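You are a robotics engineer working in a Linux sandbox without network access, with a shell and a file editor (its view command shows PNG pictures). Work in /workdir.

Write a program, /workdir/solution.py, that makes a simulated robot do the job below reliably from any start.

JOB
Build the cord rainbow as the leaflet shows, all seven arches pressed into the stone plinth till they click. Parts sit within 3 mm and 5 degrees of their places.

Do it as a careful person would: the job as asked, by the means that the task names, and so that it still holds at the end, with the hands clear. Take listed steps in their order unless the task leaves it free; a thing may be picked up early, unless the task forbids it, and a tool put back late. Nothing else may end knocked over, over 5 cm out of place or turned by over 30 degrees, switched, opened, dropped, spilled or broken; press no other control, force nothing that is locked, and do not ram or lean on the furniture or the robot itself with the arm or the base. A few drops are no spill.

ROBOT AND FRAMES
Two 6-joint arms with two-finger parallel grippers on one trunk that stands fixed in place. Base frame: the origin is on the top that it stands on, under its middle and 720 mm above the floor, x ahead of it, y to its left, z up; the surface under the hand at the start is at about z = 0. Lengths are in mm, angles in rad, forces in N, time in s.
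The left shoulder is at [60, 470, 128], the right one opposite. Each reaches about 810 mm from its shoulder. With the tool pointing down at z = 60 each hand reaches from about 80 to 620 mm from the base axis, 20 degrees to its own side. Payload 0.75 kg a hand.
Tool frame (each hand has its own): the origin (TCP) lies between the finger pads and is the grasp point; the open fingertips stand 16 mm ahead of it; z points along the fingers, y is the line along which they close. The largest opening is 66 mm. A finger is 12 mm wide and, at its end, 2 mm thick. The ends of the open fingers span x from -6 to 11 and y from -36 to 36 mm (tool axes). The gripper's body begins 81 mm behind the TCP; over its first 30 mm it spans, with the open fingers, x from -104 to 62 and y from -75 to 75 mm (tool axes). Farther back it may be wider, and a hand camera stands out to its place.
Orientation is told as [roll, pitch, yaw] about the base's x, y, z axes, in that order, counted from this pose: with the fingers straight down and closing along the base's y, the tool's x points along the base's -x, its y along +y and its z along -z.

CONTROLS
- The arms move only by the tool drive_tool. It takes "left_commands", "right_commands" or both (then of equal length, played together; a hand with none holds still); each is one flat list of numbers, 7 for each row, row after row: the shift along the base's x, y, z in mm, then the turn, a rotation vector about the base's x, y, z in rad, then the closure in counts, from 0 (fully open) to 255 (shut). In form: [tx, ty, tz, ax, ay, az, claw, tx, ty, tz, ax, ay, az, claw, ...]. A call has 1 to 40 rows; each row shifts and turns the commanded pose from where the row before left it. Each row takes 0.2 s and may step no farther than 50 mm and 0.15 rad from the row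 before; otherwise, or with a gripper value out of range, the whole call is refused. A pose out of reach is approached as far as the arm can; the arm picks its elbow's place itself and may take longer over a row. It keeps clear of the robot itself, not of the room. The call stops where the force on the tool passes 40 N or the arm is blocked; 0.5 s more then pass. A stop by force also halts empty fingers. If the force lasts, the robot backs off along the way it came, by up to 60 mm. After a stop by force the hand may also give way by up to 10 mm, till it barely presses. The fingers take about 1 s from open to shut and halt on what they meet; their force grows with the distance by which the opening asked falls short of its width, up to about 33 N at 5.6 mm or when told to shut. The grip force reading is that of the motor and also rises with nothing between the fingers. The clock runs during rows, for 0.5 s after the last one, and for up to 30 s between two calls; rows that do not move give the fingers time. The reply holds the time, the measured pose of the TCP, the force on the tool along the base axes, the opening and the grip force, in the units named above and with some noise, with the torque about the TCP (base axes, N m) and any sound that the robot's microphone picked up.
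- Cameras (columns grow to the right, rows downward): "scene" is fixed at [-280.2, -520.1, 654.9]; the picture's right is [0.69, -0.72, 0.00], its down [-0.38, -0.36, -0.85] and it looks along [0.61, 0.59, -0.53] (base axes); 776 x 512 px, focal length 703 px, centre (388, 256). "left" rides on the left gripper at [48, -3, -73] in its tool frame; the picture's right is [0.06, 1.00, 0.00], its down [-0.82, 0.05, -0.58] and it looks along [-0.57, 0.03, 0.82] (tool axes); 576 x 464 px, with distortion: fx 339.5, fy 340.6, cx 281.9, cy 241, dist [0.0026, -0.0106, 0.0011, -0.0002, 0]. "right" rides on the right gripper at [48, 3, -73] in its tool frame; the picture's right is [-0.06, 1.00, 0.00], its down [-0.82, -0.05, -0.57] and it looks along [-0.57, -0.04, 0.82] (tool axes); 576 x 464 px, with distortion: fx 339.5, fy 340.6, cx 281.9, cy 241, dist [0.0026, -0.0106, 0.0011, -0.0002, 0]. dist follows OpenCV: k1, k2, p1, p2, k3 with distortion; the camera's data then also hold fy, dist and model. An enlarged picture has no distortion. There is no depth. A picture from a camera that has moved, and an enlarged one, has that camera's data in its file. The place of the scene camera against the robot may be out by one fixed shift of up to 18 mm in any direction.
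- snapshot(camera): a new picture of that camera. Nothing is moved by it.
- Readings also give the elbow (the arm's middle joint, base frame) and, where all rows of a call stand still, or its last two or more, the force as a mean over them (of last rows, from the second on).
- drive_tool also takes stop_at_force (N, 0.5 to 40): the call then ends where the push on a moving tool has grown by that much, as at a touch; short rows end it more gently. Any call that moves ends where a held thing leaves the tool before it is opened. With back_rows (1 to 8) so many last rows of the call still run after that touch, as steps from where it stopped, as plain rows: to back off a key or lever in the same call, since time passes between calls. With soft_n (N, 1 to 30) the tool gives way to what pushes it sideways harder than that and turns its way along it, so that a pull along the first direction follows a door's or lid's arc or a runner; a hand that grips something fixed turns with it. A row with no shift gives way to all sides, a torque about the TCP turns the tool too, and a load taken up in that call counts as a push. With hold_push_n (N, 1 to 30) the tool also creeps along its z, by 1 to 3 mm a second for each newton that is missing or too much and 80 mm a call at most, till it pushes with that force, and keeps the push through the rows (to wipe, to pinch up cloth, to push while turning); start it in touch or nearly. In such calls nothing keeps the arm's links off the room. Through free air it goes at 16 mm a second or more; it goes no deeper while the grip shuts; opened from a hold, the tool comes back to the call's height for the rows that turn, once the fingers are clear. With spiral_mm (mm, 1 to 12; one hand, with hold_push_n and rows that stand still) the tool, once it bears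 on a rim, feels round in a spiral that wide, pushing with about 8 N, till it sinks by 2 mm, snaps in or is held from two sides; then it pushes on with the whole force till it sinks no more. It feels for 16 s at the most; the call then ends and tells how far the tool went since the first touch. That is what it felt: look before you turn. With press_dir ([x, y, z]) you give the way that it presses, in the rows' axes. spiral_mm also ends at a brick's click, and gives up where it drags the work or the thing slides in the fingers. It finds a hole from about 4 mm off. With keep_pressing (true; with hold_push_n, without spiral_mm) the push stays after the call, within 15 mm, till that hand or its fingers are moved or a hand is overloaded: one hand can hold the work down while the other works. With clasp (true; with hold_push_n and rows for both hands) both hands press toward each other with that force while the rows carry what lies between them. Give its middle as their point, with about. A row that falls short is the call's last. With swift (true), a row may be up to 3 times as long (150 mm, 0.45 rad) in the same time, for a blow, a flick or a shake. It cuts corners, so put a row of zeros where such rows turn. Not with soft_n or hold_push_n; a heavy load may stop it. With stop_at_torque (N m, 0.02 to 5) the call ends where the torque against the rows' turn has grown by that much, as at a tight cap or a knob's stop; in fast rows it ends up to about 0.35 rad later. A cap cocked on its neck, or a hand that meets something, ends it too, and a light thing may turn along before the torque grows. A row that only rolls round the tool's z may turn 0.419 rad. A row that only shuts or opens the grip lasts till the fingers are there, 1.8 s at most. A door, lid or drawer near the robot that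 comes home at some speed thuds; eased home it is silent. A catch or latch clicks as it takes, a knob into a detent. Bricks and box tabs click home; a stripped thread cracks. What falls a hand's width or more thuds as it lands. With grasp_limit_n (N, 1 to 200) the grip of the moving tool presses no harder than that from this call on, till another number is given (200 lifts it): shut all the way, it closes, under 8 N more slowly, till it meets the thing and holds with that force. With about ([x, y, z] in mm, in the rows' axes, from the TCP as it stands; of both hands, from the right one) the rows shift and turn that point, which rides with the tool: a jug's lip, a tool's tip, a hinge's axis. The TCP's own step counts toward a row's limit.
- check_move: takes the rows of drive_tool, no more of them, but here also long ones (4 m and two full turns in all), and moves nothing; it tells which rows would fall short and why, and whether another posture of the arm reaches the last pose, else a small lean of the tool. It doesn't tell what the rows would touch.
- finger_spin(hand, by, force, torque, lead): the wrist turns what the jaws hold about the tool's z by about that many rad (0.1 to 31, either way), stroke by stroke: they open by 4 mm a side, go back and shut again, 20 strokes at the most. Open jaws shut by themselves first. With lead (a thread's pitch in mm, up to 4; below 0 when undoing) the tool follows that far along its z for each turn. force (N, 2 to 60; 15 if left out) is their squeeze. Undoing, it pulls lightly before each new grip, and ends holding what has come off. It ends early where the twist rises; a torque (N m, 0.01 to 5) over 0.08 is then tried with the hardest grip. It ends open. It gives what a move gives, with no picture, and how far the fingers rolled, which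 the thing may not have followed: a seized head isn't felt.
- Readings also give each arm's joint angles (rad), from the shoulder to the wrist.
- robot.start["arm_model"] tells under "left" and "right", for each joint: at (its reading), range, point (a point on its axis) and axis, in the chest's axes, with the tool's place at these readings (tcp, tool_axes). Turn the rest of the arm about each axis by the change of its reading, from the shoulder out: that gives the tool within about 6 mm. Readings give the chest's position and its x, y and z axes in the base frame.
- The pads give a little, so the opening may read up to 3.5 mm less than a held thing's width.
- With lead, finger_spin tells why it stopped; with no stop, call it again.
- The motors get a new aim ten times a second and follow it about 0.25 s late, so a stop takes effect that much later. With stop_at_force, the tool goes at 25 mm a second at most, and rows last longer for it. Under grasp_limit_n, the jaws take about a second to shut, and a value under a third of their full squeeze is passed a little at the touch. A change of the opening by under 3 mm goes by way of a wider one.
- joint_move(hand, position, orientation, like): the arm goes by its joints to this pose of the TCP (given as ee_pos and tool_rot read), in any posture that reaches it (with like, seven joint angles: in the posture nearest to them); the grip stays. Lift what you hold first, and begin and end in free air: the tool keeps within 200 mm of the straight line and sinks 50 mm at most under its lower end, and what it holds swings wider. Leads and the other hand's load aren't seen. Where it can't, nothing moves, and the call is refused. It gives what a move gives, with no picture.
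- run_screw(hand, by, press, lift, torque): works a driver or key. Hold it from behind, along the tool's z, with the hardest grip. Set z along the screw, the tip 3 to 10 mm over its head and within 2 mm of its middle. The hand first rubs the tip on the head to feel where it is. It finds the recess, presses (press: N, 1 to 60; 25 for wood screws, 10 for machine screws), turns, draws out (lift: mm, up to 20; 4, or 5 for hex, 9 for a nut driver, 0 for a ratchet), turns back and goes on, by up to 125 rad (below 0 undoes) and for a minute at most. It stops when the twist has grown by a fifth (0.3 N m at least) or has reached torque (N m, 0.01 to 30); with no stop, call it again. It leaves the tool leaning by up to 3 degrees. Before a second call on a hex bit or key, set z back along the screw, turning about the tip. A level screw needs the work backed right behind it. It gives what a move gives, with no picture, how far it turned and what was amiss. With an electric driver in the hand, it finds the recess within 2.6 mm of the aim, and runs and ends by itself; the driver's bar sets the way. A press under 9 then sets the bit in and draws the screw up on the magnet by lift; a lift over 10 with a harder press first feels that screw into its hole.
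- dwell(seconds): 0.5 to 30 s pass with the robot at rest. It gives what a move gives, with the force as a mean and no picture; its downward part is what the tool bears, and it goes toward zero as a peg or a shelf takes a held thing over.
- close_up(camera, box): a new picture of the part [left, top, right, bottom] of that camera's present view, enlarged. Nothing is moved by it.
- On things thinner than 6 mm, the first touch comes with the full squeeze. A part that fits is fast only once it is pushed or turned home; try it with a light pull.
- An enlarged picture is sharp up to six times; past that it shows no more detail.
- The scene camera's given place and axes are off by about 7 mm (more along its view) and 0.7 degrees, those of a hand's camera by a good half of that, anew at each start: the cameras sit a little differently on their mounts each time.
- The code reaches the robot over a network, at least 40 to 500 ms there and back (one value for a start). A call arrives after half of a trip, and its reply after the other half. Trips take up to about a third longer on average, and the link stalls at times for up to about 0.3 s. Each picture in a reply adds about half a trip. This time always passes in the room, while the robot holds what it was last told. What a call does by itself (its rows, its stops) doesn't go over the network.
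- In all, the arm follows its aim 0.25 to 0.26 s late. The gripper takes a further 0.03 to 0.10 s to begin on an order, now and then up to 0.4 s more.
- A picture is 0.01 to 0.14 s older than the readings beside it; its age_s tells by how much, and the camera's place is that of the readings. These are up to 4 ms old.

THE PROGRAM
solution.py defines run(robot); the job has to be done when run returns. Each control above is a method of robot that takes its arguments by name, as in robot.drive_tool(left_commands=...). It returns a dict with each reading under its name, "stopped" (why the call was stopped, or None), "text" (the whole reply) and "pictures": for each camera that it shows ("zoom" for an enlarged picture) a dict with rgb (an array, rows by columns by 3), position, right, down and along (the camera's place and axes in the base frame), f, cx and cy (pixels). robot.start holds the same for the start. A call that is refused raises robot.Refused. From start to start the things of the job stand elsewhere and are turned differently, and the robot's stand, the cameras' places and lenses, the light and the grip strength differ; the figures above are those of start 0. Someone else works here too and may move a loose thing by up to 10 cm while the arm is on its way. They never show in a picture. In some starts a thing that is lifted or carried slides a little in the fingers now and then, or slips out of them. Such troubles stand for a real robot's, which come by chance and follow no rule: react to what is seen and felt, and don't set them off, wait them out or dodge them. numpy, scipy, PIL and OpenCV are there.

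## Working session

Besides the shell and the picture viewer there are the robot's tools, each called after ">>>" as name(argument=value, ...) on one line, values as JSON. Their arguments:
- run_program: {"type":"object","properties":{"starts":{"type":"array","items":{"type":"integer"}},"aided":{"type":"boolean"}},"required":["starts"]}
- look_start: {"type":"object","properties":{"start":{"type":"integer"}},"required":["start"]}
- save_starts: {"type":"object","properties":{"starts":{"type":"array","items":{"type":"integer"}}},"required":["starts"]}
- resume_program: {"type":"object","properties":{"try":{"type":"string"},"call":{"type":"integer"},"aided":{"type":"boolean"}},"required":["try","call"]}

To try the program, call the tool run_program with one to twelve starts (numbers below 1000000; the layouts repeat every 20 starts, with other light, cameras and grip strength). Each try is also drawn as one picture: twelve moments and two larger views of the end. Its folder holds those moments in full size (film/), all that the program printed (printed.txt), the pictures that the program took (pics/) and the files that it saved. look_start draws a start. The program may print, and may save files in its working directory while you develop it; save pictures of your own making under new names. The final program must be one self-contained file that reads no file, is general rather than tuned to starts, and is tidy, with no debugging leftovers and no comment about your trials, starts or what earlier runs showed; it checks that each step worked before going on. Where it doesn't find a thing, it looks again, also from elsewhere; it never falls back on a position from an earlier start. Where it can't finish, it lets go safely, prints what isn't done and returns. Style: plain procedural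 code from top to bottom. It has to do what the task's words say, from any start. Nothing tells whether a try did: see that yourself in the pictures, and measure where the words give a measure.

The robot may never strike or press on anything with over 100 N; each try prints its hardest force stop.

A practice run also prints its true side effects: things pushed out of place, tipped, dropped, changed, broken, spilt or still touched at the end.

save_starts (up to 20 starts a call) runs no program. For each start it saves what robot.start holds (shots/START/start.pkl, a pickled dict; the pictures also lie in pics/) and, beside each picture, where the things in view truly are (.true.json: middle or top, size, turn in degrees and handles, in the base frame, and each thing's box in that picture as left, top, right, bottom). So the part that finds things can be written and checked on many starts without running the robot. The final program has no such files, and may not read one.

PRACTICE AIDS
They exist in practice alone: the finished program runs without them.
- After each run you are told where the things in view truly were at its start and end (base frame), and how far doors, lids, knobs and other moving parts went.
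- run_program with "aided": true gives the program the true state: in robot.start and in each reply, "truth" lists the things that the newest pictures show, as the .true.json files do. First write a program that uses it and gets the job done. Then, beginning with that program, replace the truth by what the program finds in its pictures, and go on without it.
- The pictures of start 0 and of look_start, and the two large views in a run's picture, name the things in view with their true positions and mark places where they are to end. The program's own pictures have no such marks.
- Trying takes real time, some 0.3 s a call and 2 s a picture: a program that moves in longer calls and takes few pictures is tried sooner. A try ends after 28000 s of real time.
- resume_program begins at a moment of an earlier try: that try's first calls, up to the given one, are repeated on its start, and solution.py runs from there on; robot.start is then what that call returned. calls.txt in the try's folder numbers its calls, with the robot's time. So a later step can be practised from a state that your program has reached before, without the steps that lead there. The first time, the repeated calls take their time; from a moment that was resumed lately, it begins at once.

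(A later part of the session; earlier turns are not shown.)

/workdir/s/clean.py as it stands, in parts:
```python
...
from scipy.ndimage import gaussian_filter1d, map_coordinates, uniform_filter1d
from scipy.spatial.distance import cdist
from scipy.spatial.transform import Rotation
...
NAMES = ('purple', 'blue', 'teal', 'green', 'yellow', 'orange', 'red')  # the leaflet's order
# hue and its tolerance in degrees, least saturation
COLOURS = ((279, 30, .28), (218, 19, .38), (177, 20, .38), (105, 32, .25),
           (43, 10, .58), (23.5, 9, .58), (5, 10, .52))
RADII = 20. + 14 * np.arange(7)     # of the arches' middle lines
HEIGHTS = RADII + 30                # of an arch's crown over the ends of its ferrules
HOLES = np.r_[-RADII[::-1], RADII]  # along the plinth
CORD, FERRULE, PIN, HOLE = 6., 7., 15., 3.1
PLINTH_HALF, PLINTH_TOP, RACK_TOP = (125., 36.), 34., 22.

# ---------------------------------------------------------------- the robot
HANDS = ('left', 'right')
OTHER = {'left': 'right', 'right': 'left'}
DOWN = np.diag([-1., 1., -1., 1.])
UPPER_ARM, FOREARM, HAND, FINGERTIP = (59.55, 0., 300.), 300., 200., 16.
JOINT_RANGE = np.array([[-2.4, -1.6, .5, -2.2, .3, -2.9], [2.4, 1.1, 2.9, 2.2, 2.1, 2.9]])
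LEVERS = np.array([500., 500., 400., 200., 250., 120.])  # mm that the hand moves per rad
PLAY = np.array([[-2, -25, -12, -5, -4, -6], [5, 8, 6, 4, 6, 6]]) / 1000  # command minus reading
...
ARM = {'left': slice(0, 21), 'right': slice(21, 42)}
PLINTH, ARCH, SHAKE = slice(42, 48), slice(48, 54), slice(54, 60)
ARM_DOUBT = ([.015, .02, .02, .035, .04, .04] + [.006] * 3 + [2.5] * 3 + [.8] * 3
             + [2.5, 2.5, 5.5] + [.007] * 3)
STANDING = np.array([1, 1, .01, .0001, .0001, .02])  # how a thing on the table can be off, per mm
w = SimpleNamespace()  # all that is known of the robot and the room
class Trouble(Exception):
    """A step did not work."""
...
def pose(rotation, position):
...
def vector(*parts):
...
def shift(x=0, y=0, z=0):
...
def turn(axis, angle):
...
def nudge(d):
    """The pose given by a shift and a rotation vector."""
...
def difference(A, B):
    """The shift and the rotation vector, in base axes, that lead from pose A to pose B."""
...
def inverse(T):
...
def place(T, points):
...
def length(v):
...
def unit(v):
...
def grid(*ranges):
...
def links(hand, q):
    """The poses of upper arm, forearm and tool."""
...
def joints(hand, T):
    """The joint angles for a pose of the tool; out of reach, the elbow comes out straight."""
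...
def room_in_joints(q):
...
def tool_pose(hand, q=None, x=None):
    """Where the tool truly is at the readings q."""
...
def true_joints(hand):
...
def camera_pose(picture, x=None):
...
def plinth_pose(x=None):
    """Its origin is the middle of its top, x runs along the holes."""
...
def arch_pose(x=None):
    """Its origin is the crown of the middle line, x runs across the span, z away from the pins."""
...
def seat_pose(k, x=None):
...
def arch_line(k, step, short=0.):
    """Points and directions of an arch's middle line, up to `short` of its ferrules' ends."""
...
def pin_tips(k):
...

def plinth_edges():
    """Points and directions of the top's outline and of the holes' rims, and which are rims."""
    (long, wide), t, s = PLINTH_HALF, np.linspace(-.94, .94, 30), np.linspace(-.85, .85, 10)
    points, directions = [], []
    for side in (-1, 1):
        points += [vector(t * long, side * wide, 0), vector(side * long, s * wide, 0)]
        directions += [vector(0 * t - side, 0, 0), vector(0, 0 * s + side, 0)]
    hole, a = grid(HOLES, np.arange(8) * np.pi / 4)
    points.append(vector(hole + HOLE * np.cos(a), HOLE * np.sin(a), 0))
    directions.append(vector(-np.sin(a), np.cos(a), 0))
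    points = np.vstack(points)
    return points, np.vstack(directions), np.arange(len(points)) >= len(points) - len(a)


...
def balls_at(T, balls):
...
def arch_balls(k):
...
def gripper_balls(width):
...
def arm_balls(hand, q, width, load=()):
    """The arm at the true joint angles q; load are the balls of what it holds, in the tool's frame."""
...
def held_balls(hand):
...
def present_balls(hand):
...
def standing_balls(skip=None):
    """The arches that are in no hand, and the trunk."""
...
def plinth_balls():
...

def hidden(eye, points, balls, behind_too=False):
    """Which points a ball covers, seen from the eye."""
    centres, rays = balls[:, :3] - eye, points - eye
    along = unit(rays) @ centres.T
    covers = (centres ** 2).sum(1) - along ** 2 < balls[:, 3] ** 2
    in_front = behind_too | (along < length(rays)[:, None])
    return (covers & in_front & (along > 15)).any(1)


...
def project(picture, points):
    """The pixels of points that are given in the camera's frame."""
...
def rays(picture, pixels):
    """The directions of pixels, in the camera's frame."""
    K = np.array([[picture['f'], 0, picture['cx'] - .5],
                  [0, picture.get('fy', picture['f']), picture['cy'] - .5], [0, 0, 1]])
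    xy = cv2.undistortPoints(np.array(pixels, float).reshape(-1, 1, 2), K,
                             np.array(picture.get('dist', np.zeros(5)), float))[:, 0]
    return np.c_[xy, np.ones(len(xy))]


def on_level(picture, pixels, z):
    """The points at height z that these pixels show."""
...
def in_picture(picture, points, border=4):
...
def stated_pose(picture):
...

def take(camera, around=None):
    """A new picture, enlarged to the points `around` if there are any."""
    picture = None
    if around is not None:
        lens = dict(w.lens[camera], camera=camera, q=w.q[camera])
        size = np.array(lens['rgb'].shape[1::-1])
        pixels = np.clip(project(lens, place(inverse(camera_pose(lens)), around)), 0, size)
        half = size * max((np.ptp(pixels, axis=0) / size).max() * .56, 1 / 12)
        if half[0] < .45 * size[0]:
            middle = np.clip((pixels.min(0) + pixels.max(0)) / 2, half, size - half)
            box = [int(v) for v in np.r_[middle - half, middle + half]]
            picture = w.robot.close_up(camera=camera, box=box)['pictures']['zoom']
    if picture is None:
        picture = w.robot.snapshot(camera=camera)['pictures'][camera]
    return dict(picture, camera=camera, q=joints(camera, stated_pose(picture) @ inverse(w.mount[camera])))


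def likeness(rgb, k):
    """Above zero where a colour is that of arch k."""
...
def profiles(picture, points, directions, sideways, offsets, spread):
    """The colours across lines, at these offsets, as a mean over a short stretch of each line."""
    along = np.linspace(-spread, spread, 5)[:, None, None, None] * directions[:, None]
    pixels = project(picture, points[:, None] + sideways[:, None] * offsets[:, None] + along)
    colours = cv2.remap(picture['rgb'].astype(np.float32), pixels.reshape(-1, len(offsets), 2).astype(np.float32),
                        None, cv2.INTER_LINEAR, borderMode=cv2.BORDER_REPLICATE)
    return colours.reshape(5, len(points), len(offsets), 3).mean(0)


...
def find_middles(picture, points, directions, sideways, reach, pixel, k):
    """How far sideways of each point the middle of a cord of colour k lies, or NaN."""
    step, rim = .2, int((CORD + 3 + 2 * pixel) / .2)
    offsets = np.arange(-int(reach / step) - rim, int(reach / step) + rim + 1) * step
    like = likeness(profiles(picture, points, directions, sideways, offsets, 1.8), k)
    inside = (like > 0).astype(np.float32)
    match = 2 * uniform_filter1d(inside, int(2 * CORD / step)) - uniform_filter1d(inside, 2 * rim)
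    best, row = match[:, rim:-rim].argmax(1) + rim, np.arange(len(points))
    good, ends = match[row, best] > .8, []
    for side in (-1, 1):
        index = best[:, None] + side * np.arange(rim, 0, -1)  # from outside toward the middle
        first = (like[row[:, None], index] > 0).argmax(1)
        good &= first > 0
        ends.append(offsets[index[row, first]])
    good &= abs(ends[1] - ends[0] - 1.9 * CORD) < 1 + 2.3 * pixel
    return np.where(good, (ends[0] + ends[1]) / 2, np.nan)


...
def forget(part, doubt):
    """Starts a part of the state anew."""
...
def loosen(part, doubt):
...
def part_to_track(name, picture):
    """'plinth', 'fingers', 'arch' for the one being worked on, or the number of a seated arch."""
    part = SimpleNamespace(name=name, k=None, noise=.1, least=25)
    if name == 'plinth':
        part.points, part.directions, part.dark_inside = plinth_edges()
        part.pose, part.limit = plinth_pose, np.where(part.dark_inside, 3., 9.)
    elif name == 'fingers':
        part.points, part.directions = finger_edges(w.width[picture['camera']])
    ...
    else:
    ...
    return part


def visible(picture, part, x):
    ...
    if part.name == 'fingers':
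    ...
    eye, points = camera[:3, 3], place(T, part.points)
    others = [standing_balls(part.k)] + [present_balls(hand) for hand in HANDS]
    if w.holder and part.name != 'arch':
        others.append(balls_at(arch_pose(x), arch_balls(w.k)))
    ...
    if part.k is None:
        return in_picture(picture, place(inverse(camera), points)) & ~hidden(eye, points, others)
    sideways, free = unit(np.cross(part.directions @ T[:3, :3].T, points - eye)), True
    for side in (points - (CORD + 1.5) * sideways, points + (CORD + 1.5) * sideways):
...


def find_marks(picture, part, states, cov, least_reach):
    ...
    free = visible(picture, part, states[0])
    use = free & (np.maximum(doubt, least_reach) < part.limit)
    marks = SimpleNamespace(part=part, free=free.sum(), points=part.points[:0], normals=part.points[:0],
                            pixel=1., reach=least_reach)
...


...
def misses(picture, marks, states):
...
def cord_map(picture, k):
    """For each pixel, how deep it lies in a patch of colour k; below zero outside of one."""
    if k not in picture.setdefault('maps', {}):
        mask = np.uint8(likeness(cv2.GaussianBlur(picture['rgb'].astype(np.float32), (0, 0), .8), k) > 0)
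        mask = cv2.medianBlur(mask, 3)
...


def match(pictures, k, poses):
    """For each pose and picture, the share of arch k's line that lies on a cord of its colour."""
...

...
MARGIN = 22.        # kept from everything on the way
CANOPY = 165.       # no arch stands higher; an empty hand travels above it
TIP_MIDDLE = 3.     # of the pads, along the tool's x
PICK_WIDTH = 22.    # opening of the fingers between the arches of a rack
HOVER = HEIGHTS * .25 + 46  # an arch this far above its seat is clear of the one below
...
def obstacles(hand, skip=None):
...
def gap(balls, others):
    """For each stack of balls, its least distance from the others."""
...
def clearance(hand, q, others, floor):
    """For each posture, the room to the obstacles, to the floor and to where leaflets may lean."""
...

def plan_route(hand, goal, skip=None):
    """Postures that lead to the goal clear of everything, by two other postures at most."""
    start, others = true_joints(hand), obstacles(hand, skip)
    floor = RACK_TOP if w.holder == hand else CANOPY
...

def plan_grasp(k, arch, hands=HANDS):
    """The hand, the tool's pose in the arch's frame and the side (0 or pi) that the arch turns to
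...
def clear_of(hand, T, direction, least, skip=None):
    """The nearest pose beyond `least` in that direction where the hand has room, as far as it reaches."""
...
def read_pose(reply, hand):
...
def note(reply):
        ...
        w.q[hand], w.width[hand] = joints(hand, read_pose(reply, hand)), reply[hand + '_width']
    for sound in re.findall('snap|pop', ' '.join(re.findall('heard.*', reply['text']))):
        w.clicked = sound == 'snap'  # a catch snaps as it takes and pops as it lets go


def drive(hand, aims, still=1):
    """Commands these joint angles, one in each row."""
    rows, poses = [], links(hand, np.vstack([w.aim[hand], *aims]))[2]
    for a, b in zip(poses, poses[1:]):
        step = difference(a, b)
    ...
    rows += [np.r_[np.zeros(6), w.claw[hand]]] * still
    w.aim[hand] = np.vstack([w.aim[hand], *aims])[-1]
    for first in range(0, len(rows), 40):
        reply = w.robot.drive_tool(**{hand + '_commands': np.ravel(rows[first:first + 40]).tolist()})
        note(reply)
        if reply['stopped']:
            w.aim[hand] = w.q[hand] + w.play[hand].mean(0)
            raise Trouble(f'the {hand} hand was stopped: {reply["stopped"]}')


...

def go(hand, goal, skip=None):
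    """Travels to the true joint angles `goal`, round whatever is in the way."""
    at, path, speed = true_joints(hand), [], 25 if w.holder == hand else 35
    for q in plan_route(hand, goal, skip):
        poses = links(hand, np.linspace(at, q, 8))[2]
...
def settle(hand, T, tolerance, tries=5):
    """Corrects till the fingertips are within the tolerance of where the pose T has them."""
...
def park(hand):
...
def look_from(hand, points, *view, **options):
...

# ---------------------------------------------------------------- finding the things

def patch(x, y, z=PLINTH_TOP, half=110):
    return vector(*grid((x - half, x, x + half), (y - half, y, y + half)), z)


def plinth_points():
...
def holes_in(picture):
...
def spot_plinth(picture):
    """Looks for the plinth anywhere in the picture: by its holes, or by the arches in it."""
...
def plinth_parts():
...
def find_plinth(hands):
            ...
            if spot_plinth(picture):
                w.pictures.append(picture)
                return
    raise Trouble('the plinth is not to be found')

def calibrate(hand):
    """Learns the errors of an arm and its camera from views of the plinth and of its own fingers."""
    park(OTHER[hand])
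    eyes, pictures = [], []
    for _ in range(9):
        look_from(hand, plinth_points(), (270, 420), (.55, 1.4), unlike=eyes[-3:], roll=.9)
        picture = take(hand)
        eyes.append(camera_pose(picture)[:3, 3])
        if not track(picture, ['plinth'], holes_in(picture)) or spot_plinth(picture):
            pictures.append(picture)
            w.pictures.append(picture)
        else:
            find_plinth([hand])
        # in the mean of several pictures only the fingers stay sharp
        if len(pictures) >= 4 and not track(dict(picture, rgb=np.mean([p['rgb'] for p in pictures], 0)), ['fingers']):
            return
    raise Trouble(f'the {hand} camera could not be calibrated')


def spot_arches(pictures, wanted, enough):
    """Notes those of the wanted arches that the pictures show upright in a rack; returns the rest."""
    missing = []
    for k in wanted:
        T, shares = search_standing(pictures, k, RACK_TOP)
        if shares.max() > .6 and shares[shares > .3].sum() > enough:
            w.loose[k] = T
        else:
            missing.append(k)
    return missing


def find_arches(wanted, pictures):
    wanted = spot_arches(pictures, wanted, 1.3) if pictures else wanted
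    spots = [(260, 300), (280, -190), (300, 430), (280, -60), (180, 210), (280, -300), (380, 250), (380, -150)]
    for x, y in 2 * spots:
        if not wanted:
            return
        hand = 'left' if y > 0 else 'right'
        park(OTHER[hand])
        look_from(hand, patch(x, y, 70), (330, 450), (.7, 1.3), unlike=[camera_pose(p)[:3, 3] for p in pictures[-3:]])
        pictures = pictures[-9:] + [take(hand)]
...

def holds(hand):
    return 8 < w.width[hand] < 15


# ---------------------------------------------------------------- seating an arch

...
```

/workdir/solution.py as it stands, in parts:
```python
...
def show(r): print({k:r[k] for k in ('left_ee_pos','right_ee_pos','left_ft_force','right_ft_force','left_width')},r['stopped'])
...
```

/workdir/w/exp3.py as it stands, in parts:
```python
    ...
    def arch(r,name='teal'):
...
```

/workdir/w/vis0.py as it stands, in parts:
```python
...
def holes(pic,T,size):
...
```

```bash
cd /workdir/s; mkdir -p old; cp [a-e]_*.py z_debug.py old/; python3 - <<'E'
def sub(f,a,b):
    s=open(f).read(); assert s.count(a)==1,(f,a,s.count(a)); open(f,'w').write(s.replace(a,b))
# ---- geometry
f='a_geom.py'
sub(f,"""COLOURS = ((279, 30, .28), (218, 19, .38), (177, 20, .38), (105, 32, .25),
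           (43, 10, .58), (23.5, 9, .58), (5, 10, .52))""","""COLOURS = ((284, 42, .28), (218, 19, .38), (177, 20, .38), (105, 32, .25),
           (43, 10, .58), (23.5, 9, .58), (1, 12, .52))
STONE = np.array([1.04, 1., .92])   # the plinth's colour in white light""")
sub(f,"""PLINTH_HALF, PLINTH_TOP, RACK_TOP = (125., 36.), 34., 22.""","""PLINTH_HALF, PLINTH_TOP, RACK_TOP = (125., 36.), 34., 22.
SLOT_HALF = (120., 22.)             # the piece of a rack that one arch stands on""")
sub(f,"""LEVERS =""","""JOINT_STOPS = np.array([[-3., -1.8, .15, -3., .05, -3.04], [3., 1.21, 3.09, 3., 2.19, 3.04]])
LEVERS =""")
sub(f,"""def plinth_edges():
    \"\"\"Points and directions of the top's outline and of the holes' rims, and which are rims.\"\"\"""",
"""def plinth_edges():
    \"\"\"Points and directions of the top's outline and of the empty holes' rims, and which are rims.\"\"\"""")
sub(f,"hole, a = grid(HOLES, np.arange(8) * np.pi / 4)","hole, a = grid(HOLES[abs(HOLES) > RADII[0] + 14 * w.seated - 7], np.arange(8) * np.pi / 4)")
sub(f,"""def hidden(eye""","""def over_ground(balls):
    \"\"\"For each stack of balls, its least distance from the table, the racks and the plinth.\"\"\"
    distance = balls[..., 2]
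    for top, half in [(plinth_pose(), PLINTH_HALF)] + [(T, SLOT_HALF) for T in w.slots.values()]:
        points = place(inverse(top), balls[..., :3])
        beyond = np.concatenate([abs(points[..., :2]) - half, points[..., 2:]], -1)
        distance = np.minimum(distance, length(np.maximum(beyond, 0)) + np.minimum(beyond.max(-1), 0))
    return (distance - balls[..., 3]).min(-1)


def hidden(eye""")
# ---- seeing
f='b_see.py'
sub(f,"""def take(camera""","""def ask(control, **arguments):
    \"\"\"Calls the robot and listens: a catch snaps as it takes and pops as it lets go.\"\"\"
    try:
        reply = getattr(w.robot, control)(**arguments)
    except w.robot.Refused as refusal:
        raise Trouble(f'{control} was refused: {refusal}')
    for sound in re.findall('snap|pop', ' '.join(re.findall('heard.*', reply['text']))):
        w.clicked = sound == 'snap'
    return reply


def take(camera""")
sub(f,"w.robot.close_up(camera=camera, box=box)","ask('close_up', camera=camera, box=box)")
sub(f,"w.robot.snapshot(camera=camera)","ask('snapshot', camera=camera)")
sub(f,"""    return dict(picture, camera=camera, q=joints(camera, stated_pose(picture) @ inverse(w.mount[camera])))
""","""    q = joints(camera, stated_pose(picture) @ inverse(w.mount[camera]))
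    return dict(picture, camera=camera, q=q, arms=np.vstack([present_balls(hand) for hand in HANDS]))


def colours(picture):
    return np.float32(picture['rgb'] * w.balance[picture['camera']])


def stone_colours(picture):
    \"\"\"The colours at some places on the plinth's top, each divided by its green.\"\"\"
    points = place(inverse(camera_pose(picture)) @ plinth_pose(), vector(*grid(range(-110, 111, 10), (-20, 20)), 0))
    column, row = project(picture, points[in_picture(picture, points)]).astype(int).T
    found = cv2.blur(np.float32(picture['rgb']), (3, 3))[row, column]
    return found / np.maximum(found[:, 1:2], 1)
""")
sub(f,"""    colours = cv2.remap(picture['rgb'].astype(np.float32), pixels.reshape(-1, len(offsets), 2).astype(np.float32),
                        None, cv2.INTER_LINEAR, borderMode=cv2.BORDER_REPLICATE)
    return colours.reshape(5, len(points), len(offsets), 3).mean(0)""","""    found = cv2.remap(colours(picture), np.float32(pixels.reshape(-1, len(offsets), 2)), None,
                      cv2.INTER_LINEAR, borderMode=cv2.BORDER_REPLICATE)
    return found.reshape(5, len(points), len(offsets), 3).mean(0)""")
sub(f,"""        index = best[:, None] + side * np.arange(rim, 0, -1)  # from outside toward the middle
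        first = (like[row[:, None], index] > 0).argmax(1)
        good &= first > 0
        ends.append(offsets[index[row, first]])""","""        index = best[:, None] + side * np.arange(rim + 1)
        last = (inside[row[:, None], index] - .5).cumsum(1).argmax(1)
        good &= last < rim
        ends.append(offsets[index[row, last]])""")
sub(f,"""    like = likeness(profiles(picture, points, directions, sideways, offsets, 1.8), k)
    inside = (like > 0).astype(np.float32)
""","""    inside = np.float32(likeness(profiles(picture, points, directions, sideways, offsets, 1.8), k) > 0)
""")
sub(f,"""        part.pose, part.limit = plinth_pose, np.where(part.dark_inside, 3., 9.)
""","""        # where a side shows only narrowly, its lower edge could be taken for the upper one
        to_eye = unit((inverse(plinth_pose()) @ camera_pose(picture))[:3, 3] - part.points)
        side = PLINTH_TOP * (to_eye * np.cross(part.directions, (0, 0, 1))).sum(1)
        part.limit = np.where(part.dark_inside, 3., np.where(side > -1, np.minimum(side - 3, 9), 9))
        part.pose = plinth_pose
""")
sub(f,"""    others = [standing_balls(part.k)] + [present_balls(hand) for hand in HANDS]
""","""    others = [standing_balls(part.k), picture['arms']]
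""")
sub(f,"""        return in_picture(picture, place(inverse(camera), points)) & ~hidden(eye, points, others)
    sideways""","""        framed = in_picture(picture, place(inverse(camera), points))
        return framed & ~hidden(eye, points, others) & (part.limit > 1)
    sideways""")
sub(f,"""    use = free & (np.maximum(doubt, least_reach) < part.limit)
""","""    use = free & (np.maximum(doubt, least_reach) < part.limit)
""")
sub(f,"likeness(cv2.GaussianBlur(picture['rgb'].astype(np.float32), (0, 0), .8), k)","likeness(cv2.GaussianBlur(colours(picture), (0, 0), .8), k)")
s=open(f).read(); i=s.index('def match(pictures'); s=s[:i]+'''def on_cord(picture, k, points):
    """For points in the camera's frame, how well each lies on the middle of a cord of colour k."""
    radius = CORD * picture['f'] / np.maximum(points[..., 2], 30)
    depth = cord_map(picture, k)
    thickest = cv2.dilate(depth, np.ones((2 * int(min(np.median(radius), 25)) + 5,) * 2))
    where = np.moveaxis(project(picture, points)[..., ::-1], -1, 0)
    depth, thickest = (map_coordinates(m, where, order=1, cval=-99) / radius for m in (depth, thickest))
    return np.exp(-np.minimum(depth - .9, 0) ** 2) * (thickest > .45) * (thickest < 1.9) * (points[..., 2] > 30)


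def match(pictures, k, poses):
    """For each pose and picture, the share of arch k's line that lies on a cord of its colour."""
    line = arch_line(k, HEIGHTS[k] / 8, FERRULE + 3)[0]
    return vector(*[on_cord(p, k, place(inverse(camera_pose(p)) @ poses, line)).mean(1) for p in pictures])


def best_match(pictures, k, poses, spread):
    """The pose near these that matches best, and its share in each picture."""
    for scale in (1, 1, .6, .35, .2):
        best = poses[np.argsort(-match(pictures, k, poses).sum(1))[:25]]
        changes = w.random.normal(size=(20 * len(best), 6)) * spread * scale
        poses = np.vstack([best, np.repeat(best, 20, 0) @ nudge(changes)])
    shares = match(pictures, k, poses)
    return poses[shares.sum(1).argmax()], shares[shares.sum(1).argmax()]


def ridge(picture, k):
    """The pixels along the middle of the patches of colour k."""
    depth = cord_map(picture, k)
    return np.argwhere((depth > 1.2) & (depth > cv2.dilate(depth, np.ones((3, 3))) - .6))[:, ::-1]


def search_standing(pictures, k, level):
    """The best pose for arch k upright on that level, and its share in each picture."""
    z = level + HEIGHTS[k]
    spots = np.vstack([on_level(picture, ridge(picture, k), z) for picture in pictures])
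    spots = np.unique(np.round(spots[:, :2] / 7) * 7, axis=0)
    spots = w.random.permutation(spots[(abs(spots - (275, 0)) < (325, 750)).all(1)])[:700]
    if not len(spots):
        return None, np.zeros(len(pictures))
    poses = shift(*spots.T, z)[:, None] @ turn('z', np.arange(16) * np.pi / 16)
    return best_match(pictures, k, poses.reshape(-1, 4, 4), 4 * STANDING)


def triangles(corners):
    """The sides' lengths and a pose for each three points."""
    a, b, c = np.moveaxis(corners, 1, 0)
    x, z = unit(b - a), unit(np.cross(b - a, c - a))
    return vector(length(b - a), length(c - a), length(c - b)), pose(vector(x, np.cross(z, x), z), (a + b + c) / 3)


def search_anyhow(pictures, k):
    """The best pose for arch k, however it lies or leans, and its share in each picture."""
    cloud = []
    for source in pictures:
        pixels = w.random.permutation(ridge(source, k))[:300]
        if len(pixels):
            points = np.stack([on_level(source, pixels, z) for z in range(2, 180, 2)], 1)
            votes = sum(on_cord(p, k, place(inverse(camera_pose(p)), points)) for p in pictures)
            cloud += list(points[np.arange(len(points)), votes.argmax(1)][votes.max(1) > 2.4])
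    if len(cloud) < 10:
        return None, np.zeros(len(pictures))
    seen_sides, seen = triangles(w.random.choice(cloud, (20000, 3)))
    own_sides, own = triangles(w.random.choice(arch_line(k, 2, FERRULE + 3)[0], (20000, 3)))
    misfit, nearest = cKDTree(own_sides).query(seen_sides, distance_upper_bound=4)
    good = np.flatnonzero(np.isfinite(misfit) & (seen_sides.min(1) > .45 * RADII[k])
                          & (seen_sides.sum(1) > 2.04 * seen_sides.max(1)))[:5000]
    if not len(good):
        return None, np.zeros(len(pictures))
    spread = np.r_[2, 2, 2, np.full(3, 3 / HEIGHTS[k])]
    return best_match(pictures, k, seen[good] @ inverse(own[nearest[good]]), spread)


'''
open(f,'w').write(s)
sub(f,"""    xy = cv2.undistortPoints(""","""    if not len(pixels):
        return np.zeros((0, 3))
    xy = cv2.undistortPoints(""")
sub('a_geom.py',"from scipy.spatial.distance","from scipy.spatial import cKDTree\nfrom scipy.spatial.distance")

# ---- planning
f='c_plan.py'
s=open(f).read(); i=s.index('def plan_grasp'); s=s[:i]+'''def clear_of(hand, T, direction, least):
    """The nearest pose beyond `least` in that direction where the hand has room, as far as it reaches."""
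    poses = pose(np.eye(3), np.outer(least + np.arange(0, 130, 10), direction)) @ T
    q = joints(hand, poses)
    reached = max(1, int(np.cumprod(room_in_joints(q) > -.1).sum()))
    room = clearance(hand, q[:reached], obstacles(hand, w.k), 0)[:, 0]
    return poses[np.argmax(np.minimum(room, MARGIN) - .2 * np.arange(reached))]


def way_out(hand, k):
    """The direction in which the held arch comes clear of what it stands in or lies among."""
    if arch_pose()[2, 2] > .97:
        return arch_pose()[:3, 2]
    bearing, slope = grid(np.arange(12) * np.pi / 6, (.15, .5, .9, 1.25, np.pi / 2))
    ways = vector(np.cos(slope) * np.cos(bearing), np.cos(slope) * np.sin(bearing), np.sin(slope))
    moves = pose(np.eye(3), ways[:, None] * np.arange(8, 100, 8)[:, None])
    balls = balls_at(moves @ tool_pose(hand), np.vstack([held_balls(hand), gripper_balls(12)]))
    room = np.minimum(gap(balls, standing_balls(k)), over_ground(balls))
    return ways[np.argmax(np.minimum(room, 6).sum(1) + 3 * np.minimum(room, -2).sum(1) + 5 * slope)]


# ---------------------------------------------------------------- grips: poses of the tool in an arch's frame

def strain(hand, poses):
    """How awkward each pose of the tool is for the arm; infinite where it does not reach."""
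    q = joints(hand, poses)
    room = room_in_joints(q)
    return np.where(room > -.1, 150 * np.maximum(.3 - room, 0) + 1.5 * abs(q[..., 5]), np.inf)


def seating_strain(hand, k, grips):
    """For the arch turned either way round, and each grip: how awkward it is to seat."""
    seats = seat_pose(k) @ turn('z', np.array([[0], [np.pi]])) @ grips
    return np.maximum(strain(hand, seats), strain(hand, shift(z=HOVER[k]) @ seats))


def crown_grips(hand, k):
    """The grips by which this hand can seat arch k, and their costs."""
    pitch, roll, flip, depth = grid(np.radians(np.arange(-30, 31, 6)), np.radians(np.arange(-30, 31, 5)),
                                    (0, np.pi), (7.5, 5.5))
    grips = turn('y', pitch) @ turn('x', roll) @ DOWN @ turn('z', flip) @ shift(-TIP_MIDDLE, 0, depth - FINGERTIP)
    costs = 100 * pitch ** 2 + 150 * roll ** 2 + 4 * (7.5 - depth) + seating_strain(hand, k, grips).min(0)
    if k:
        below = balls_at(shift(z=HEIGHTS[k - 1] - HEIGHTS[k]), arch_balls(k - 1))
        costs += 12 * np.maximum(1.5 - gap(balls_at(grips, gripper_balls(2 * CORD - 1)), below), 0)
    return grips[np.isfinite(costs)], costs[np.isfinite(costs)]


def side_grips(k):
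    """Grips that leave the crown free for the other hand, and their costs."""
    arc, around, pitch, flip, depth = grid(np.linspace(-1, 1, 16), np.radians(np.arange(-180, 180, 15)),
                                           np.radians([-25, 0, 25]), (0, np.pi), (4.5, 7.))
    points, directions = arch_line(k, 1, FERRULE + 4)
    index = np.int32((arc + 1) / 2 * (len(points) - 1))
    on_line = pose(np.eye(3), points[index]) @ turn('y', np.arctan2(-directions[index, 2], directions[index, 0]))
    grips = (on_line @ turn('x', around) @ turn('y', pitch) @ DOWN @ turn('z', flip)
             @ shift(-TIP_MIDDLE, 0, depth - FINGERTIP))
    good = (length(points[index]) > 28 + .2 * RADII[k]) & (grips[:, 2, 2] > -.45) & (abs(grips[:, 1, 2]) > .6)
    costs = 60 * pitch ** 2 + 2 * (7 - depth) + 12 * abs(abs(arc) - .6)
    return grips[good], costs[good]


def plan_grasp(k, arch, grips_of):
    """Of the grips and costs of each hand, the best for the arch where it is: the hand and the grip."""
    around, options = np.vstack([standing_balls(k), balls_at(arch, arch_balls(k)) - (0, 0, 0, 3)]), []
    for hand, (grips, costs) in grips_of.items():
        tools = arch @ grips
        costs = costs + 60 * np.maximum(tools[:, 2, 2] + .85, 0) + np.maximum.reduce(
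            [strain(hand, T) for T in (tools, tools @ shift(z=-45), shift(z=35) @ tools)])
        good = np.flatnonzero(np.isfinite(costs) & (tools[:, 2, 2] < -.35))
        good = good[np.argsort(costs[good])[:600]]
        if len(good):
            balls = arm_balls(hand, joints(hand, tools[good]), PICK_WIDTH)
            room, ground = gap(balls, around), over_ground(balls)
            costs = costs[good] + 1.5 * np.maximum(7 - room, 0) ** 2 + 4 * np.maximum(2.5 - ground, 0) ** 2
            costs[(room < -3) | (ground < -1)] = np.inf
            options.append((costs.min(), hand, grips[good[costs.argmin()]]))
    return min(options + [(np.inf, None, None)], key=lambda option: option[0])


def plan_hand_over(grips, costs):
    """A posture in which the holder offers its arch, and one of these grips for the other hand."""
    giver, taker, n = w.holder, OTHER[w.holder], 30000
    held = inverse(w.arch @ nudge(w.x[ARCH]))
    apart = gap(balls_at(grips, gripper_balls(PICK_WIDTH)), balls_at(held, gripper_balls(PICK_WIDTH)))
    costs = costs + .3 * np.maximum(14 - apart, 0) ** 2 + np.where(apart < 3, np.inf, 0)
    chosen = w.random.choice(np.argsort(costs)[:30], n)
    rotations = Rotation.from_quat(w.random.normal(size=(n, 4))).as_matrix()
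    arches = pose(rotations, w.random.uniform((170, -130, 230), (340, 170, 380), (n, 3)))
    giving, taking = arches @ held, arches @ grips[chosen]
    costs = costs[chosen] + 20 * (giving[:, 2, 2] + taking[:, 2, 2]) + sum(
        strain(hand, T @ shift(z=back)) for hand, T in ((giver, giving), (taker, taking)) for back in (0, -50))
    things = np.vstack([standing_balls(), plinth_balls()])
    for i in np.argsort(costs)[:min(np.isfinite(costs).sum(), 300)]:
        q, other = joints(giver, giving[i]), joints(taker, taking[i])
        arms = arm_balls(giver, q, PICK_WIDTH), arm_balls(taker, other, PICK_WIDTH)
        if (gap(arms[0][-11:], arms[1]) > MARGIN and gap(arms[1][-11:], arms[0]) > MARGIN
                and (clearance(giver, q, things, RACK_TOP) > MARGIN).all()
                and (clearance(taker, other, things, CANOPY - 20) > MARGIN).all()):
            return q, grips[chosen[i]]
    raise Trouble('the arch cannot be handed over')


'''
open(f,'w').write(s)

# ---- moving
f='d_move.py'
sub(f,"""    for sound in re.findall('snap|pop', ' '.join(re.findall('heard.*', reply['text']))):
        w.clicked = sound == 'snap'  # a catch snaps as it takes and pops as it lets go
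""","""

def holds(hand):
    return 8 < w.width[hand] < 16
""")
sub(f,"""    rows, poses = [], links(hand, np.vstack([w.aim[hand], *aims]))[2]
""","""    aims = np.vstack([w.aim[hand], *(np.clip(aim, *JOINT_STOPS) for aim in aims)])
    rows, poses = [], links(hand, aims)[2]
""")
sub(f,"""    w.aim[hand] = np.vstack([w.aim[hand], *aims])[-1]
""","""    w.aim[hand] = aims[-1]
""")
sub(f,"""        reply = w.robot.drive_tool(**{hand + '_commands': np.ravel(rows[first:first + 40]).tolist()})
        note(reply)
        if reply['stopped']:
            w.aim[hand] = w.q[hand] + w.play[hand].mean(0)
            raise Trouble(f'the {hand} hand was stopped: {reply["stopped"]}')
""","""        reply = ask('drive_tool', **{hand + '_commands': np.ravel(rows[first:first + 40]).tolist()})
        note(reply)
        if reply['stopped']:
            w.aim[hand] = w.q[hand]
        if w.holder and not holds(w.holder):
            w.lost, w.holder = arch_pose()[:2, 3], None
            raise Trouble(f'the {NAMES[w.k]} arch slipped out')
        if reply['stopped']:
            raise Trouble(f'the {hand} hand was {reply["stopped"]}')
""")
sub(f,"def go(hand, goal, skip=None):","def go(hand, goal):")
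sub(f,"plan_route(hand, goal, skip)","plan_route(hand, goal)")
sub('c_plan.py',"def plan_route(hand, goal, skip=None):","def plan_route(hand, goal):")
sub('c_plan.py',"true_joints(hand), obstacles(hand, skip)","true_joints(hand), obstacles(hand)")

# ---- the task
f='e_task.py'
s=open(f).read(); i=s.index('def calibrate'); s=s[:i]+'''def calibrate(hand):
    """Learns the errors of an arm and its camera from views of the plinth and of its own fingers."""
    park(OTHER[hand])
    eyes, pictures = [], []
    for _ in range(9):
        look_from(hand, plinth_points(), (270, 420), (.55, 1.4), unlike=eyes[-3:], roll=.9)
        picture = take(hand)
        eyes.append(camera_pose(picture)[:3, 3])
        if not track(picture, ['plinth'], holes_in(picture)) or spot_plinth(picture):
            pictures.append(picture)
        else:
            find_plinth([hand])
        if len(pictures) >= 4:
            fingers = dict(pictures[-1], rgb=np.mean([p['rgb'] for p in pictures], 0))  # all else is blurred
            if not track(fingers, ['fingers']):
                w.balance[hand] = STONE / np.median(np.vstack([stone_colours(p) for p in pictures]), 0)
                return pictures
    raise Trouble(f'the {hand} camera could not be calibrated')


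def spot_arches(pictures, wanted, enough):
    """Notes those of the wanted arches that the pictures show upright in a rack; returns the rest."""
    missing = []
    for k in wanted:
        T, shares = search_standing(pictures, k, RACK_TOP)
        if shares.max() > .7 and shares[shares > .3].sum() > enough:
            w.loose[k], w.slots[k] = T, T @ shift(z=-HEIGHTS[k])
        else:
            missing.append(k)
    return missing


def look_at_table(x, y, pictures):
    """A picture of that spot, from another side than the last ones."""
    eyes = [camera_pose(picture)[:3, 3] for picture in pictures[-3:]]
    hands = sorted(HANDS, key=lambda hand: abs(y - w.shoulder[hand][1]))
    hand = hands[len(pictures) // 2 % 2] if abs(y) < 150 else hands[0]
    park(OTHER[hand])
    look_from(hand, patch(x, y, 40), (300, 430), (.75, 1.4), unlike=eyes)
    return take(hand)


def find_arches(wanted, pictures):
    """Finds these arches in their racks."""
    wanted = spot_arches(pictures, wanted, 1.4)
    for x, y in 2 * TABLE_SPOTS:
        if wanted:
            pictures = pictures[-9:] + [look_at_table(x, y, pictures)]
            wanted = spot_arches(pictures, wanted, 1.4)
    if wanted:
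        raise Trouble('not to be found: ' + ', '.join(NAMES[k] for k in wanted))


def search_table(k):
    """Finds arch k in any pose, beginning where it was lost, and notes what else has been moved."""
    spots = sorted(TABLE_SPOTS, key=lambda spot: length(spot - w.lost))
    for x, y in [w.lost, w.lost] + spots:
        pictures = []
        for _ in range(4):
            pictures.append(look_at_table(x, y, pictures))
        spot_arches(pictures, range(k + 1, 7), 1.4)
        w.arch, shares = search_anyhow(pictures, k)
        if np.sort(shares)[-3:].mean() > .55:
            forget(ARCH, [3, 3, 3] + [4 / HEIGHTS[k]] * 3)
            if sum(not track(picture, ['arch']) for picture in pictures) >= 2:
                w.loose[k] = arch_pose()
                return
    raise Trouble(f'the {NAMES[k]} arch is not to be found')


# ---------------------------------------------------------------- taking an arch

def arch_points(k, T):
    return place(T, arch_line(k, HEIGHTS[k] / 7)[0])


def lose(k, what):
    w.lost = w.loose.pop(k)[:2, 3]
    raise Trouble(f'the {NAMES[k]} arch {what}')


def measure_arch(picture):
    """Measures the arch being worked on, also if it is somewhat off. Returns whether that worked."""
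    if not track(picture, ['arch']):
        return True
    if not w.holder:
        return False
    spread = np.array([8, 1, 5, .15, .25, .04])
    T, share = best_match([picture], w.k, np.repeat(arch_pose()[None], 25, 0), spread)
    if share[0] < .4:
        return False
    w.arch = inverse(tool_pose(w.holder)) @ T
    forget(ARCH, [3, 1.5, 3, .08, .05, .03])
    return not track(picture, ['arch'])


def choose_grasp(k, hands):
    """By the crown if that has room, else by a side."""
    for grips_of in ({hand: crown_grips(hand, k) for hand in hands}, dict.fromkeys(hands, side_grips(k))):
        cost, hand, grip = plan_grasp(k, w.loose[k], grips_of)
        if np.isfinite(cost):
            return hand, grip
    raise Trouble(f'no hand can take the {NAMES[k]} arch as it lies')


def grasp(hand, grip):
    """Closes the hand on the arch, measuring it on the way. Returns whether the hand holds it."""
    open_to(hand, PICK_WIDTH)
    above = clear_of(hand, arch_pose() @ grip, -(arch_pose() @ grip)[:3, 2], 40)
    go(hand, joints(hand, above))
    settle(hand, above, 2.5, 3)
    for back, tolerance in ((18, 1.5), (0, 1.2)):
        if track(take(hand), ['arch']):
            break
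        settle(hand, arch_pose() @ grip @ shift(z=-back), tolerance)
    else:
        open_to(hand, 0)
        if holds(hand):
            return True
        open_to(hand, PICK_WIDTH)
    straight(hand, above)
    return False


def take_hold(hand, k):
    """From now on the arch rides with this hand, its cord midway between the fingers."""
    held = inverse(tool_pose(hand)) @ arch_pose()
    line = place(held, arch_line(k, 1)[0])
    held[1, 3] -= line[length(line - (TIP_MIDDLE, 0, FINGERTIP - 6)).argmin(), 1]
    w.holder, w.arch = hand, held @ turn('z', np.pi * seating_strain(hand, k, inverse(held)).argmin())
    forget(ARCH, [1.5, 1, 1.5, .04, .03, .02])


def back_off(hand):
    straight(hand, clear_of(hand, tool_pose(hand), -tool_pose(hand)[:3, 2], 35), learn=False)


def pick(k):
    """Takes arch k from wherever it is and lifts it clear."""
    if k not in w.loose:
        search_table(k)
    hand = choose_grasp(k, HANDS)[0]
    upright = abs(w.loose[k][2, 2]) > .97
    park(OTHER[hand])
    look_from(hand, arch_points(k, w.loose[k]), (220, 340), (.7, 1.2), across=w.loose[k][:3, 0] * upright)
    w.arch = w.loose[k]
    forget(ARCH, [3, 3, .5, .01, .005, .06] if upright else [2, 2, 2, .03, .03, .03])
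    if track(take(hand), ['arch']):
        lose(k, 'is not where it was')
    w.loose[k] = arch_pose()
    if not grasp(*choose_grasp(k, [hand])):
        lose(k, 'was missed')
    take_hold(hand, k)
    del w.loose[k]
    way = way_out(hand, k)
    straight(hand, shift(*(PIN + 5) * way) @ tool_pose(hand), 4, learn=False)
    straight(hand, clear_of(hand, tool_pose(hand), way, 12))
    if not upright:
        straight(hand, clear_of(hand, tool_pose(hand), (0, 0, 1), 40))


def fit_to_seat(k):
    """Whether the hand has the arch by its crown, in a way that lets it be seated."""
    grip = inverse(w.arch @ nudge(w.x[ARCH]))
    return length(grip[:3, 3]) < 25 and grip[2, 2] < -.6 and np.isfinite(seating_strain(w.holder, k, grip)[0, 0])


def hand_over(k):
    """The other hand takes the arch: by its crown if that hand reaches the seat, else by a side."""
    giver, taker = w.holder, OTHER[w.holder]
    grips = crown_grips(taker, k)
    if not len(grips[0]) or length(w.arch[:3, 3]) < 25:
        grips = side_grips(k)
    park(taker)
    posture, grip = plan_hand_over(*grips)
    go(giver, posture)
    loosen(ARCH, [1, 1, 1, .04, .04, .04])
    eyes = []
    while len(eyes) < 2:
        look_from(taker, arch_points(k, arch_pose()), (200, 340), (-.2, 1.3), unlike=eyes)
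        eyes.append(tool_pose(taker)[:3, 3])
        if not measure_arch(take(taker)):
            raise Trouble(f'the held {NAMES[k]} arch could not be measured')
    if not grasp(taker, grip):
        raise Trouble(f'the {taker} hand missed the {NAMES[k]} arch')
    take_hold(taker, k)
    open_to(giver, PICK_WIDTH)
    straight(giver, tool_pose(giver) @ shift(z=-50), learn=False)
    park(giver)


# ---------------------------------------------------------------- seating an arch

def over_seat(k, height):
    """The tool's pose that has the held arch this high above its seat."""
    return shift(z=height) @ seat_pose(k) @ inverse(w.arch @ nudge(w.x[ARCH]))


def pins_off(k):
    """How far the worse pin is beside its hole, and the heights of both over the plinth."""
    tips = place(inverse(plinth_pose()) @ arch_pose(), pin_tips(k))
    return length((tips - pin_tips(k))[:, :2]).max(), tips[:, 2]


def watch(hand, k, unlike=()):
    """Sends the free hand to where it sees the plinth and the arch over it."""
    points = [plinth_points()[::2]] + [arch_points(k, shift(z=z) @ seat_pose(k)) for z in (PIN, HOVER[k])]
    coming = [arm_balls(hand, joints(hand, over_seat(k, z)), 12) for z in (0, HOVER[k])]
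    look_from(OTHER[hand], np.vstack(points), (300, 480), (.4, .9), unlike, plinth_pose()[:3, 0], np.vstack(coming))


def check_plinth(hand):
    picture = take(hand)
    if track(picture, plinth_parts()) and not spot_plinth(picture):
        find_plinth([hand])


def check_held(hand, k):
    """Measures the held arch against the plinth. Returns whether both were as they were thought to be."""
    loosen(ARCH, [.3] * 3 + [.004] * 3)
    picture = take(OTHER[hand], np.vstack([plinth_points(), arch_points(k, arch_pose())]))
    if not track(picture, plinth_parts() + ['arch']):
        return True
    if track(picture, plinth_parts()):
        check_plinth(OTHER[hand])
    else:
        measure_arch(picture)
    return False


def measure_held(hand, k):
    """Measures the held arch from two sides, and from the hand that holds it."""
    agreeing = 0
    for _ in range(6):
        agreeing = agreeing + 1 if check_held(hand, k) else 0
        if agreeing == 2:
            track(take(hand), ['arch'])
            return
        watch(hand, k, [tool_pose(OTHER[hand])[:3, 3]])
    raise Trouble(f'the held {NAMES[k]} arch could not be measured')


def lower_pins(hand, k):
    """Steers the pins into their holes from just above. Returns whether both went in."""
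    for number in range(10):
        off, heights = pins_off(k)
        if heights.min() < 3.5 and off < .6 + .06 * number:
            break
        straight(hand, over_seat(k, PIN + max(heights.mean() - 3, min(heights.mean(), 2))), 2)
    for depth in (3, 6):
        straight(hand, over_seat(k, PIN - depth), 1.5, learn=False)
    off, heights = pins_off(k)
    return off < 2.5 and heights.max() < -2.5


def press(hand, seated, depths):
    """Pushes the tool down past the pose `seated`, harder each time, till the arch clicks."""
    for depth in depths:
        straight(hand, shift(z=-depth) @ seated, 3, learn=False)
        if w.clicked:
            break


def insert(hand, k):
    watch(hand, k)
    check_plinth(OTHER[hand])
    go(hand, joints(hand, over_seat(k, HOVER[k])))
    measure_held(hand, k)
    for _ in range(5):
        settle(hand, over_seat(k, max(pins_off(k)[1].mean(), 8) + PIN), 2, 3)
        straight(hand, over_seat(k, PIN + 8))
        if check_held(hand, k):
            w.clicked = False
            if lower_pins(hand, k):
                press(hand, over_seat(k, 0), (3, 7))
                return
            straight(hand, shift(z=10) @ tool_pose(hand), 3)
        measure_held(hand, k)
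    raise Trouble(f'the pins of the {NAMES[k]} arch did not go in')


def let_go(hand):
    """Opens while still pressing, since the slightest pull undoes the catch."""
    w.arch, w.holder = arch_pose(), None
    forget(ARCH, [.5, .5, 3, .02, .02, .01])
    open_to(hand, PICK_WIDTH)
    back_off(hand)


def height_over_seat(hand, k):
    """How far the higher leg of arch k stands over its seat; infinite if it isn't seen in its holes."""
    points, eyes = np.vstack([plinth_points(), arch_points(k, seat_pose(k))]), []
    for _ in range(3):
        w.arch = seat_pose(k)
        forget(ARCH, [.3, .3, 4, .008, .03, .005])
        if not track(take(hand, points), ['plinth', 'arch']):
            return pins_off(k)[1].max() + PIN
        eyes.append(tool_pose(hand)[:3, 3])
        look_from(hand, points, (280, 450), (.4, .9), eyes, plinth_pose()[:3, 0])
        check_plinth(hand)
    return np.inf


def press_home(hand, k):
    """Presses an arch that stands in its holes from above, with the fingertips a little apart."""
    grip = plan_grasp(k, seat_pose(k), {hand: crown_grips(hand, k)})[2]
    if grip is None:
        raise Trouble(f'the {hand} hand does not reach the seat')
    touch = seat_pose(k) @ grip @ shift(z=place(inverse(grip), np.zeros((1, 3)))[0, 2] - FINGERTIP - CORD + .5)
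    open_to(hand, 5)
    go(hand, joints(hand, shift(z=40) @ touch))
    for height, tolerance in ((20, 1.5), (9, 1.2), (4, 1)):
        settle(hand, shift(z=height) @ touch, tolerance)
    w.clicked = False
    press(hand, touch, (4, 9, 13))
    straight(hand, shift(z=40) @ touch, learn=False)


def check_seated(hand, k):
    """Makes sure of the arch just let go: it has clicked or borne a firm press, and it stands low."""
    w.seated = k + 1
    height = height_over_seat(OTHER[hand], k)
    for _ in range(2):
        if height < PIN - 1 and (height > 1.3 or not w.clicked):
            press_home(hand, k)
            height = height_over_seat(OTHER[hand], k)
    if height > 2:
        w.seated, w.lost = k, seat_pose(k)[:2, 3]
        raise Trouble(f'the {NAMES[k]} arch is not in its seat')


def build(k):
    """Seats arch k. After a trouble it goes on from whatever state that has left."""
    w.k = k
    for _ in range(10):
        try:
            if not w.holder:
                pick(k)
            for _ in range(3):
                if not fit_to_seat(k):
                    hand_over(k)
            hand = w.holder
            insert(hand, k)
            let_go(hand)
            check_seated(hand, k)
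            return
        except Trouble as trouble:
            print(f'Going on after a trouble: {trouble}.')
            if w.seated > k:
                return
    raise Trouble(f'the {NAMES[k]} arch could not be seated')


# ---------------------------------------------------------------- the job

def put_back(hand, k):
    """Lowers a held arch onto the rack that it came from and lets it go there."""
    upright = w.slots[k] @ shift(z=HEIGHTS[k]) @ turn('z', np.array([0, np.pi]))
    tools = upright @ inverse(w.arch @ nudge(w.x[ARCH]))
    tool = tools[strain(hand, tools).argmin()]
    go(hand, joints(hand, clear_of(hand, tool, (0, 0, 1), 35)))
    settle(hand, shift(z=PIN + 4) @ tool, 1)
    straight(hand, shift(z=PIN - 8) @ tool, 2, learn=False)
    let_go(hand)


def set_up(robot):
    start = robot.start
    w.robot, w.lens, w.random = robot, start['pictures'], np.random.default_rng(1)
    w.shoulder = {hand: np.add(start['arm_model'][hand]['point'][1], start['chest position']) for hand in HANDS}
    w.mount = {hand: inverse(read_pose(start, hand)) @ stated_pose(w.lens[hand]) for hand in HANDS}
    w.q, w.width, w.clicked = {}, {}, False
    note(start)
    w.aim, w.play, w.claw = dict(w.q), dict.fromkeys(HANDS, PLAY), dict.fromkeys(HANDS, 0)
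    w.balance = dict.fromkeys(HANDS, np.ones(3))
    w.x, w.cov = np.zeros(60), np.diag(np.square(2 * ARM_DOUBT + [1] * 18))
    w.plinth, w.arch, w.holder, w.k, w.seated = None, np.eye(4), None, 0, 0
    w.loose, w.slots, w.lost = {}, {}, None


def run(robot):
    set_up(robot)
    try:
        park('right')
        find_plinth(HANDS)
        w.plinth = plinth_pose()
        forget(slice(0, 48), np.r_[ARM_DOUBT, ARM_DOUBT, 25 * STANDING])  # one glimpse is not to be built on
        find_arches(range(7), calibrate('left') + calibrate('right'))
        for k in range(7):
            build(k)
    except Trouble as trouble:
        print(f'Not done: {trouble}. Not seated: {", ".join(NAMES[w.seated:])}.')
    for hand in HANDS:
        try:
            if w.holder == hand:
                put_back(hand, w.k)
            park(hand)
        except Trouble as trouble:
            print(f'The {hand} hand stays where it is: {trouble}.')
'''
s=s.replace("""                w.pictures.append(picture)
""","").replace("""# ---------------------------------------------------------------- finding the things
""","""# ---------------------------------------------------------------- finding the things

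TABLE_SPOTS = [(260, 300), (280, -190), (300, 430), (280, -60), (180, 210), (280, -300), (380, 250),
               (380, -150), (380, 50), (180, 50)]

""")
open(f,'w').write(s)
E
cat > z_debug.py <<'E'


# ================================================================ DEBUG (practice only)
import pickle, traceback, time as _time
np.set_printoptions(precision=1, suppress=True, linewidth=220)
_D = SimpleNamespace(t=0., n=0, truth={}, log=None, saved=0, lag=[], drops=0, faked=0)
_MODE = '@MODE@'
def _p(*a):
    print(f'{_D.t:6.1f} #{_D.n}', *a, file=_D.log, flush=True)
_print = print
def print(*a, **k):
    if k: return _print(*a, **k)
    _print(f'{_D.t:.0f}s', str(a[0]).replace('Going on after a trouble', 'T')[:130], *a[1:]); _p('PRINT', *a)
class _Robot:
    def __init__(s, r): s.r, s.start = r, r.start
    def __getattr__(s, name):
        f = getattr(s.r, name)
        def g(**k):
            r = f(**k); _D.n += 1; _D.t = r.get('time', _D.t)
            for l in r['text'].splitlines():
                if l.startswith('heard') or 'short' in l or 'left the' in l: _p('TEXT', l[:200])
            if r.get('stopped'): _p('STOPPED', r['stopped'], {h: (r[h + '_ee_pos'], r[h + '_ft_force']) for h in HANDS})
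            if 'left_ft_force' in r: _D.last = r
            for t in r.get('truth', []):
                if not any(s in t['name'] for s in ('arch', 'plinth', 'leaflet')): continue
                key = t['name'] + (str(t['size'][0]) if 'rack' in t['name'] else '')
                now = np.r_[t['centre'], t.get('yaw', 0), t.get('tilt', 0)]
                old = _D.truth.get(key)
                mine = t['name'].startswith(NAMES[w.k]) if hasattr(w, 'k') else False
                if old is None and 'leaflet' in key: _p('TRUTH', key, now)
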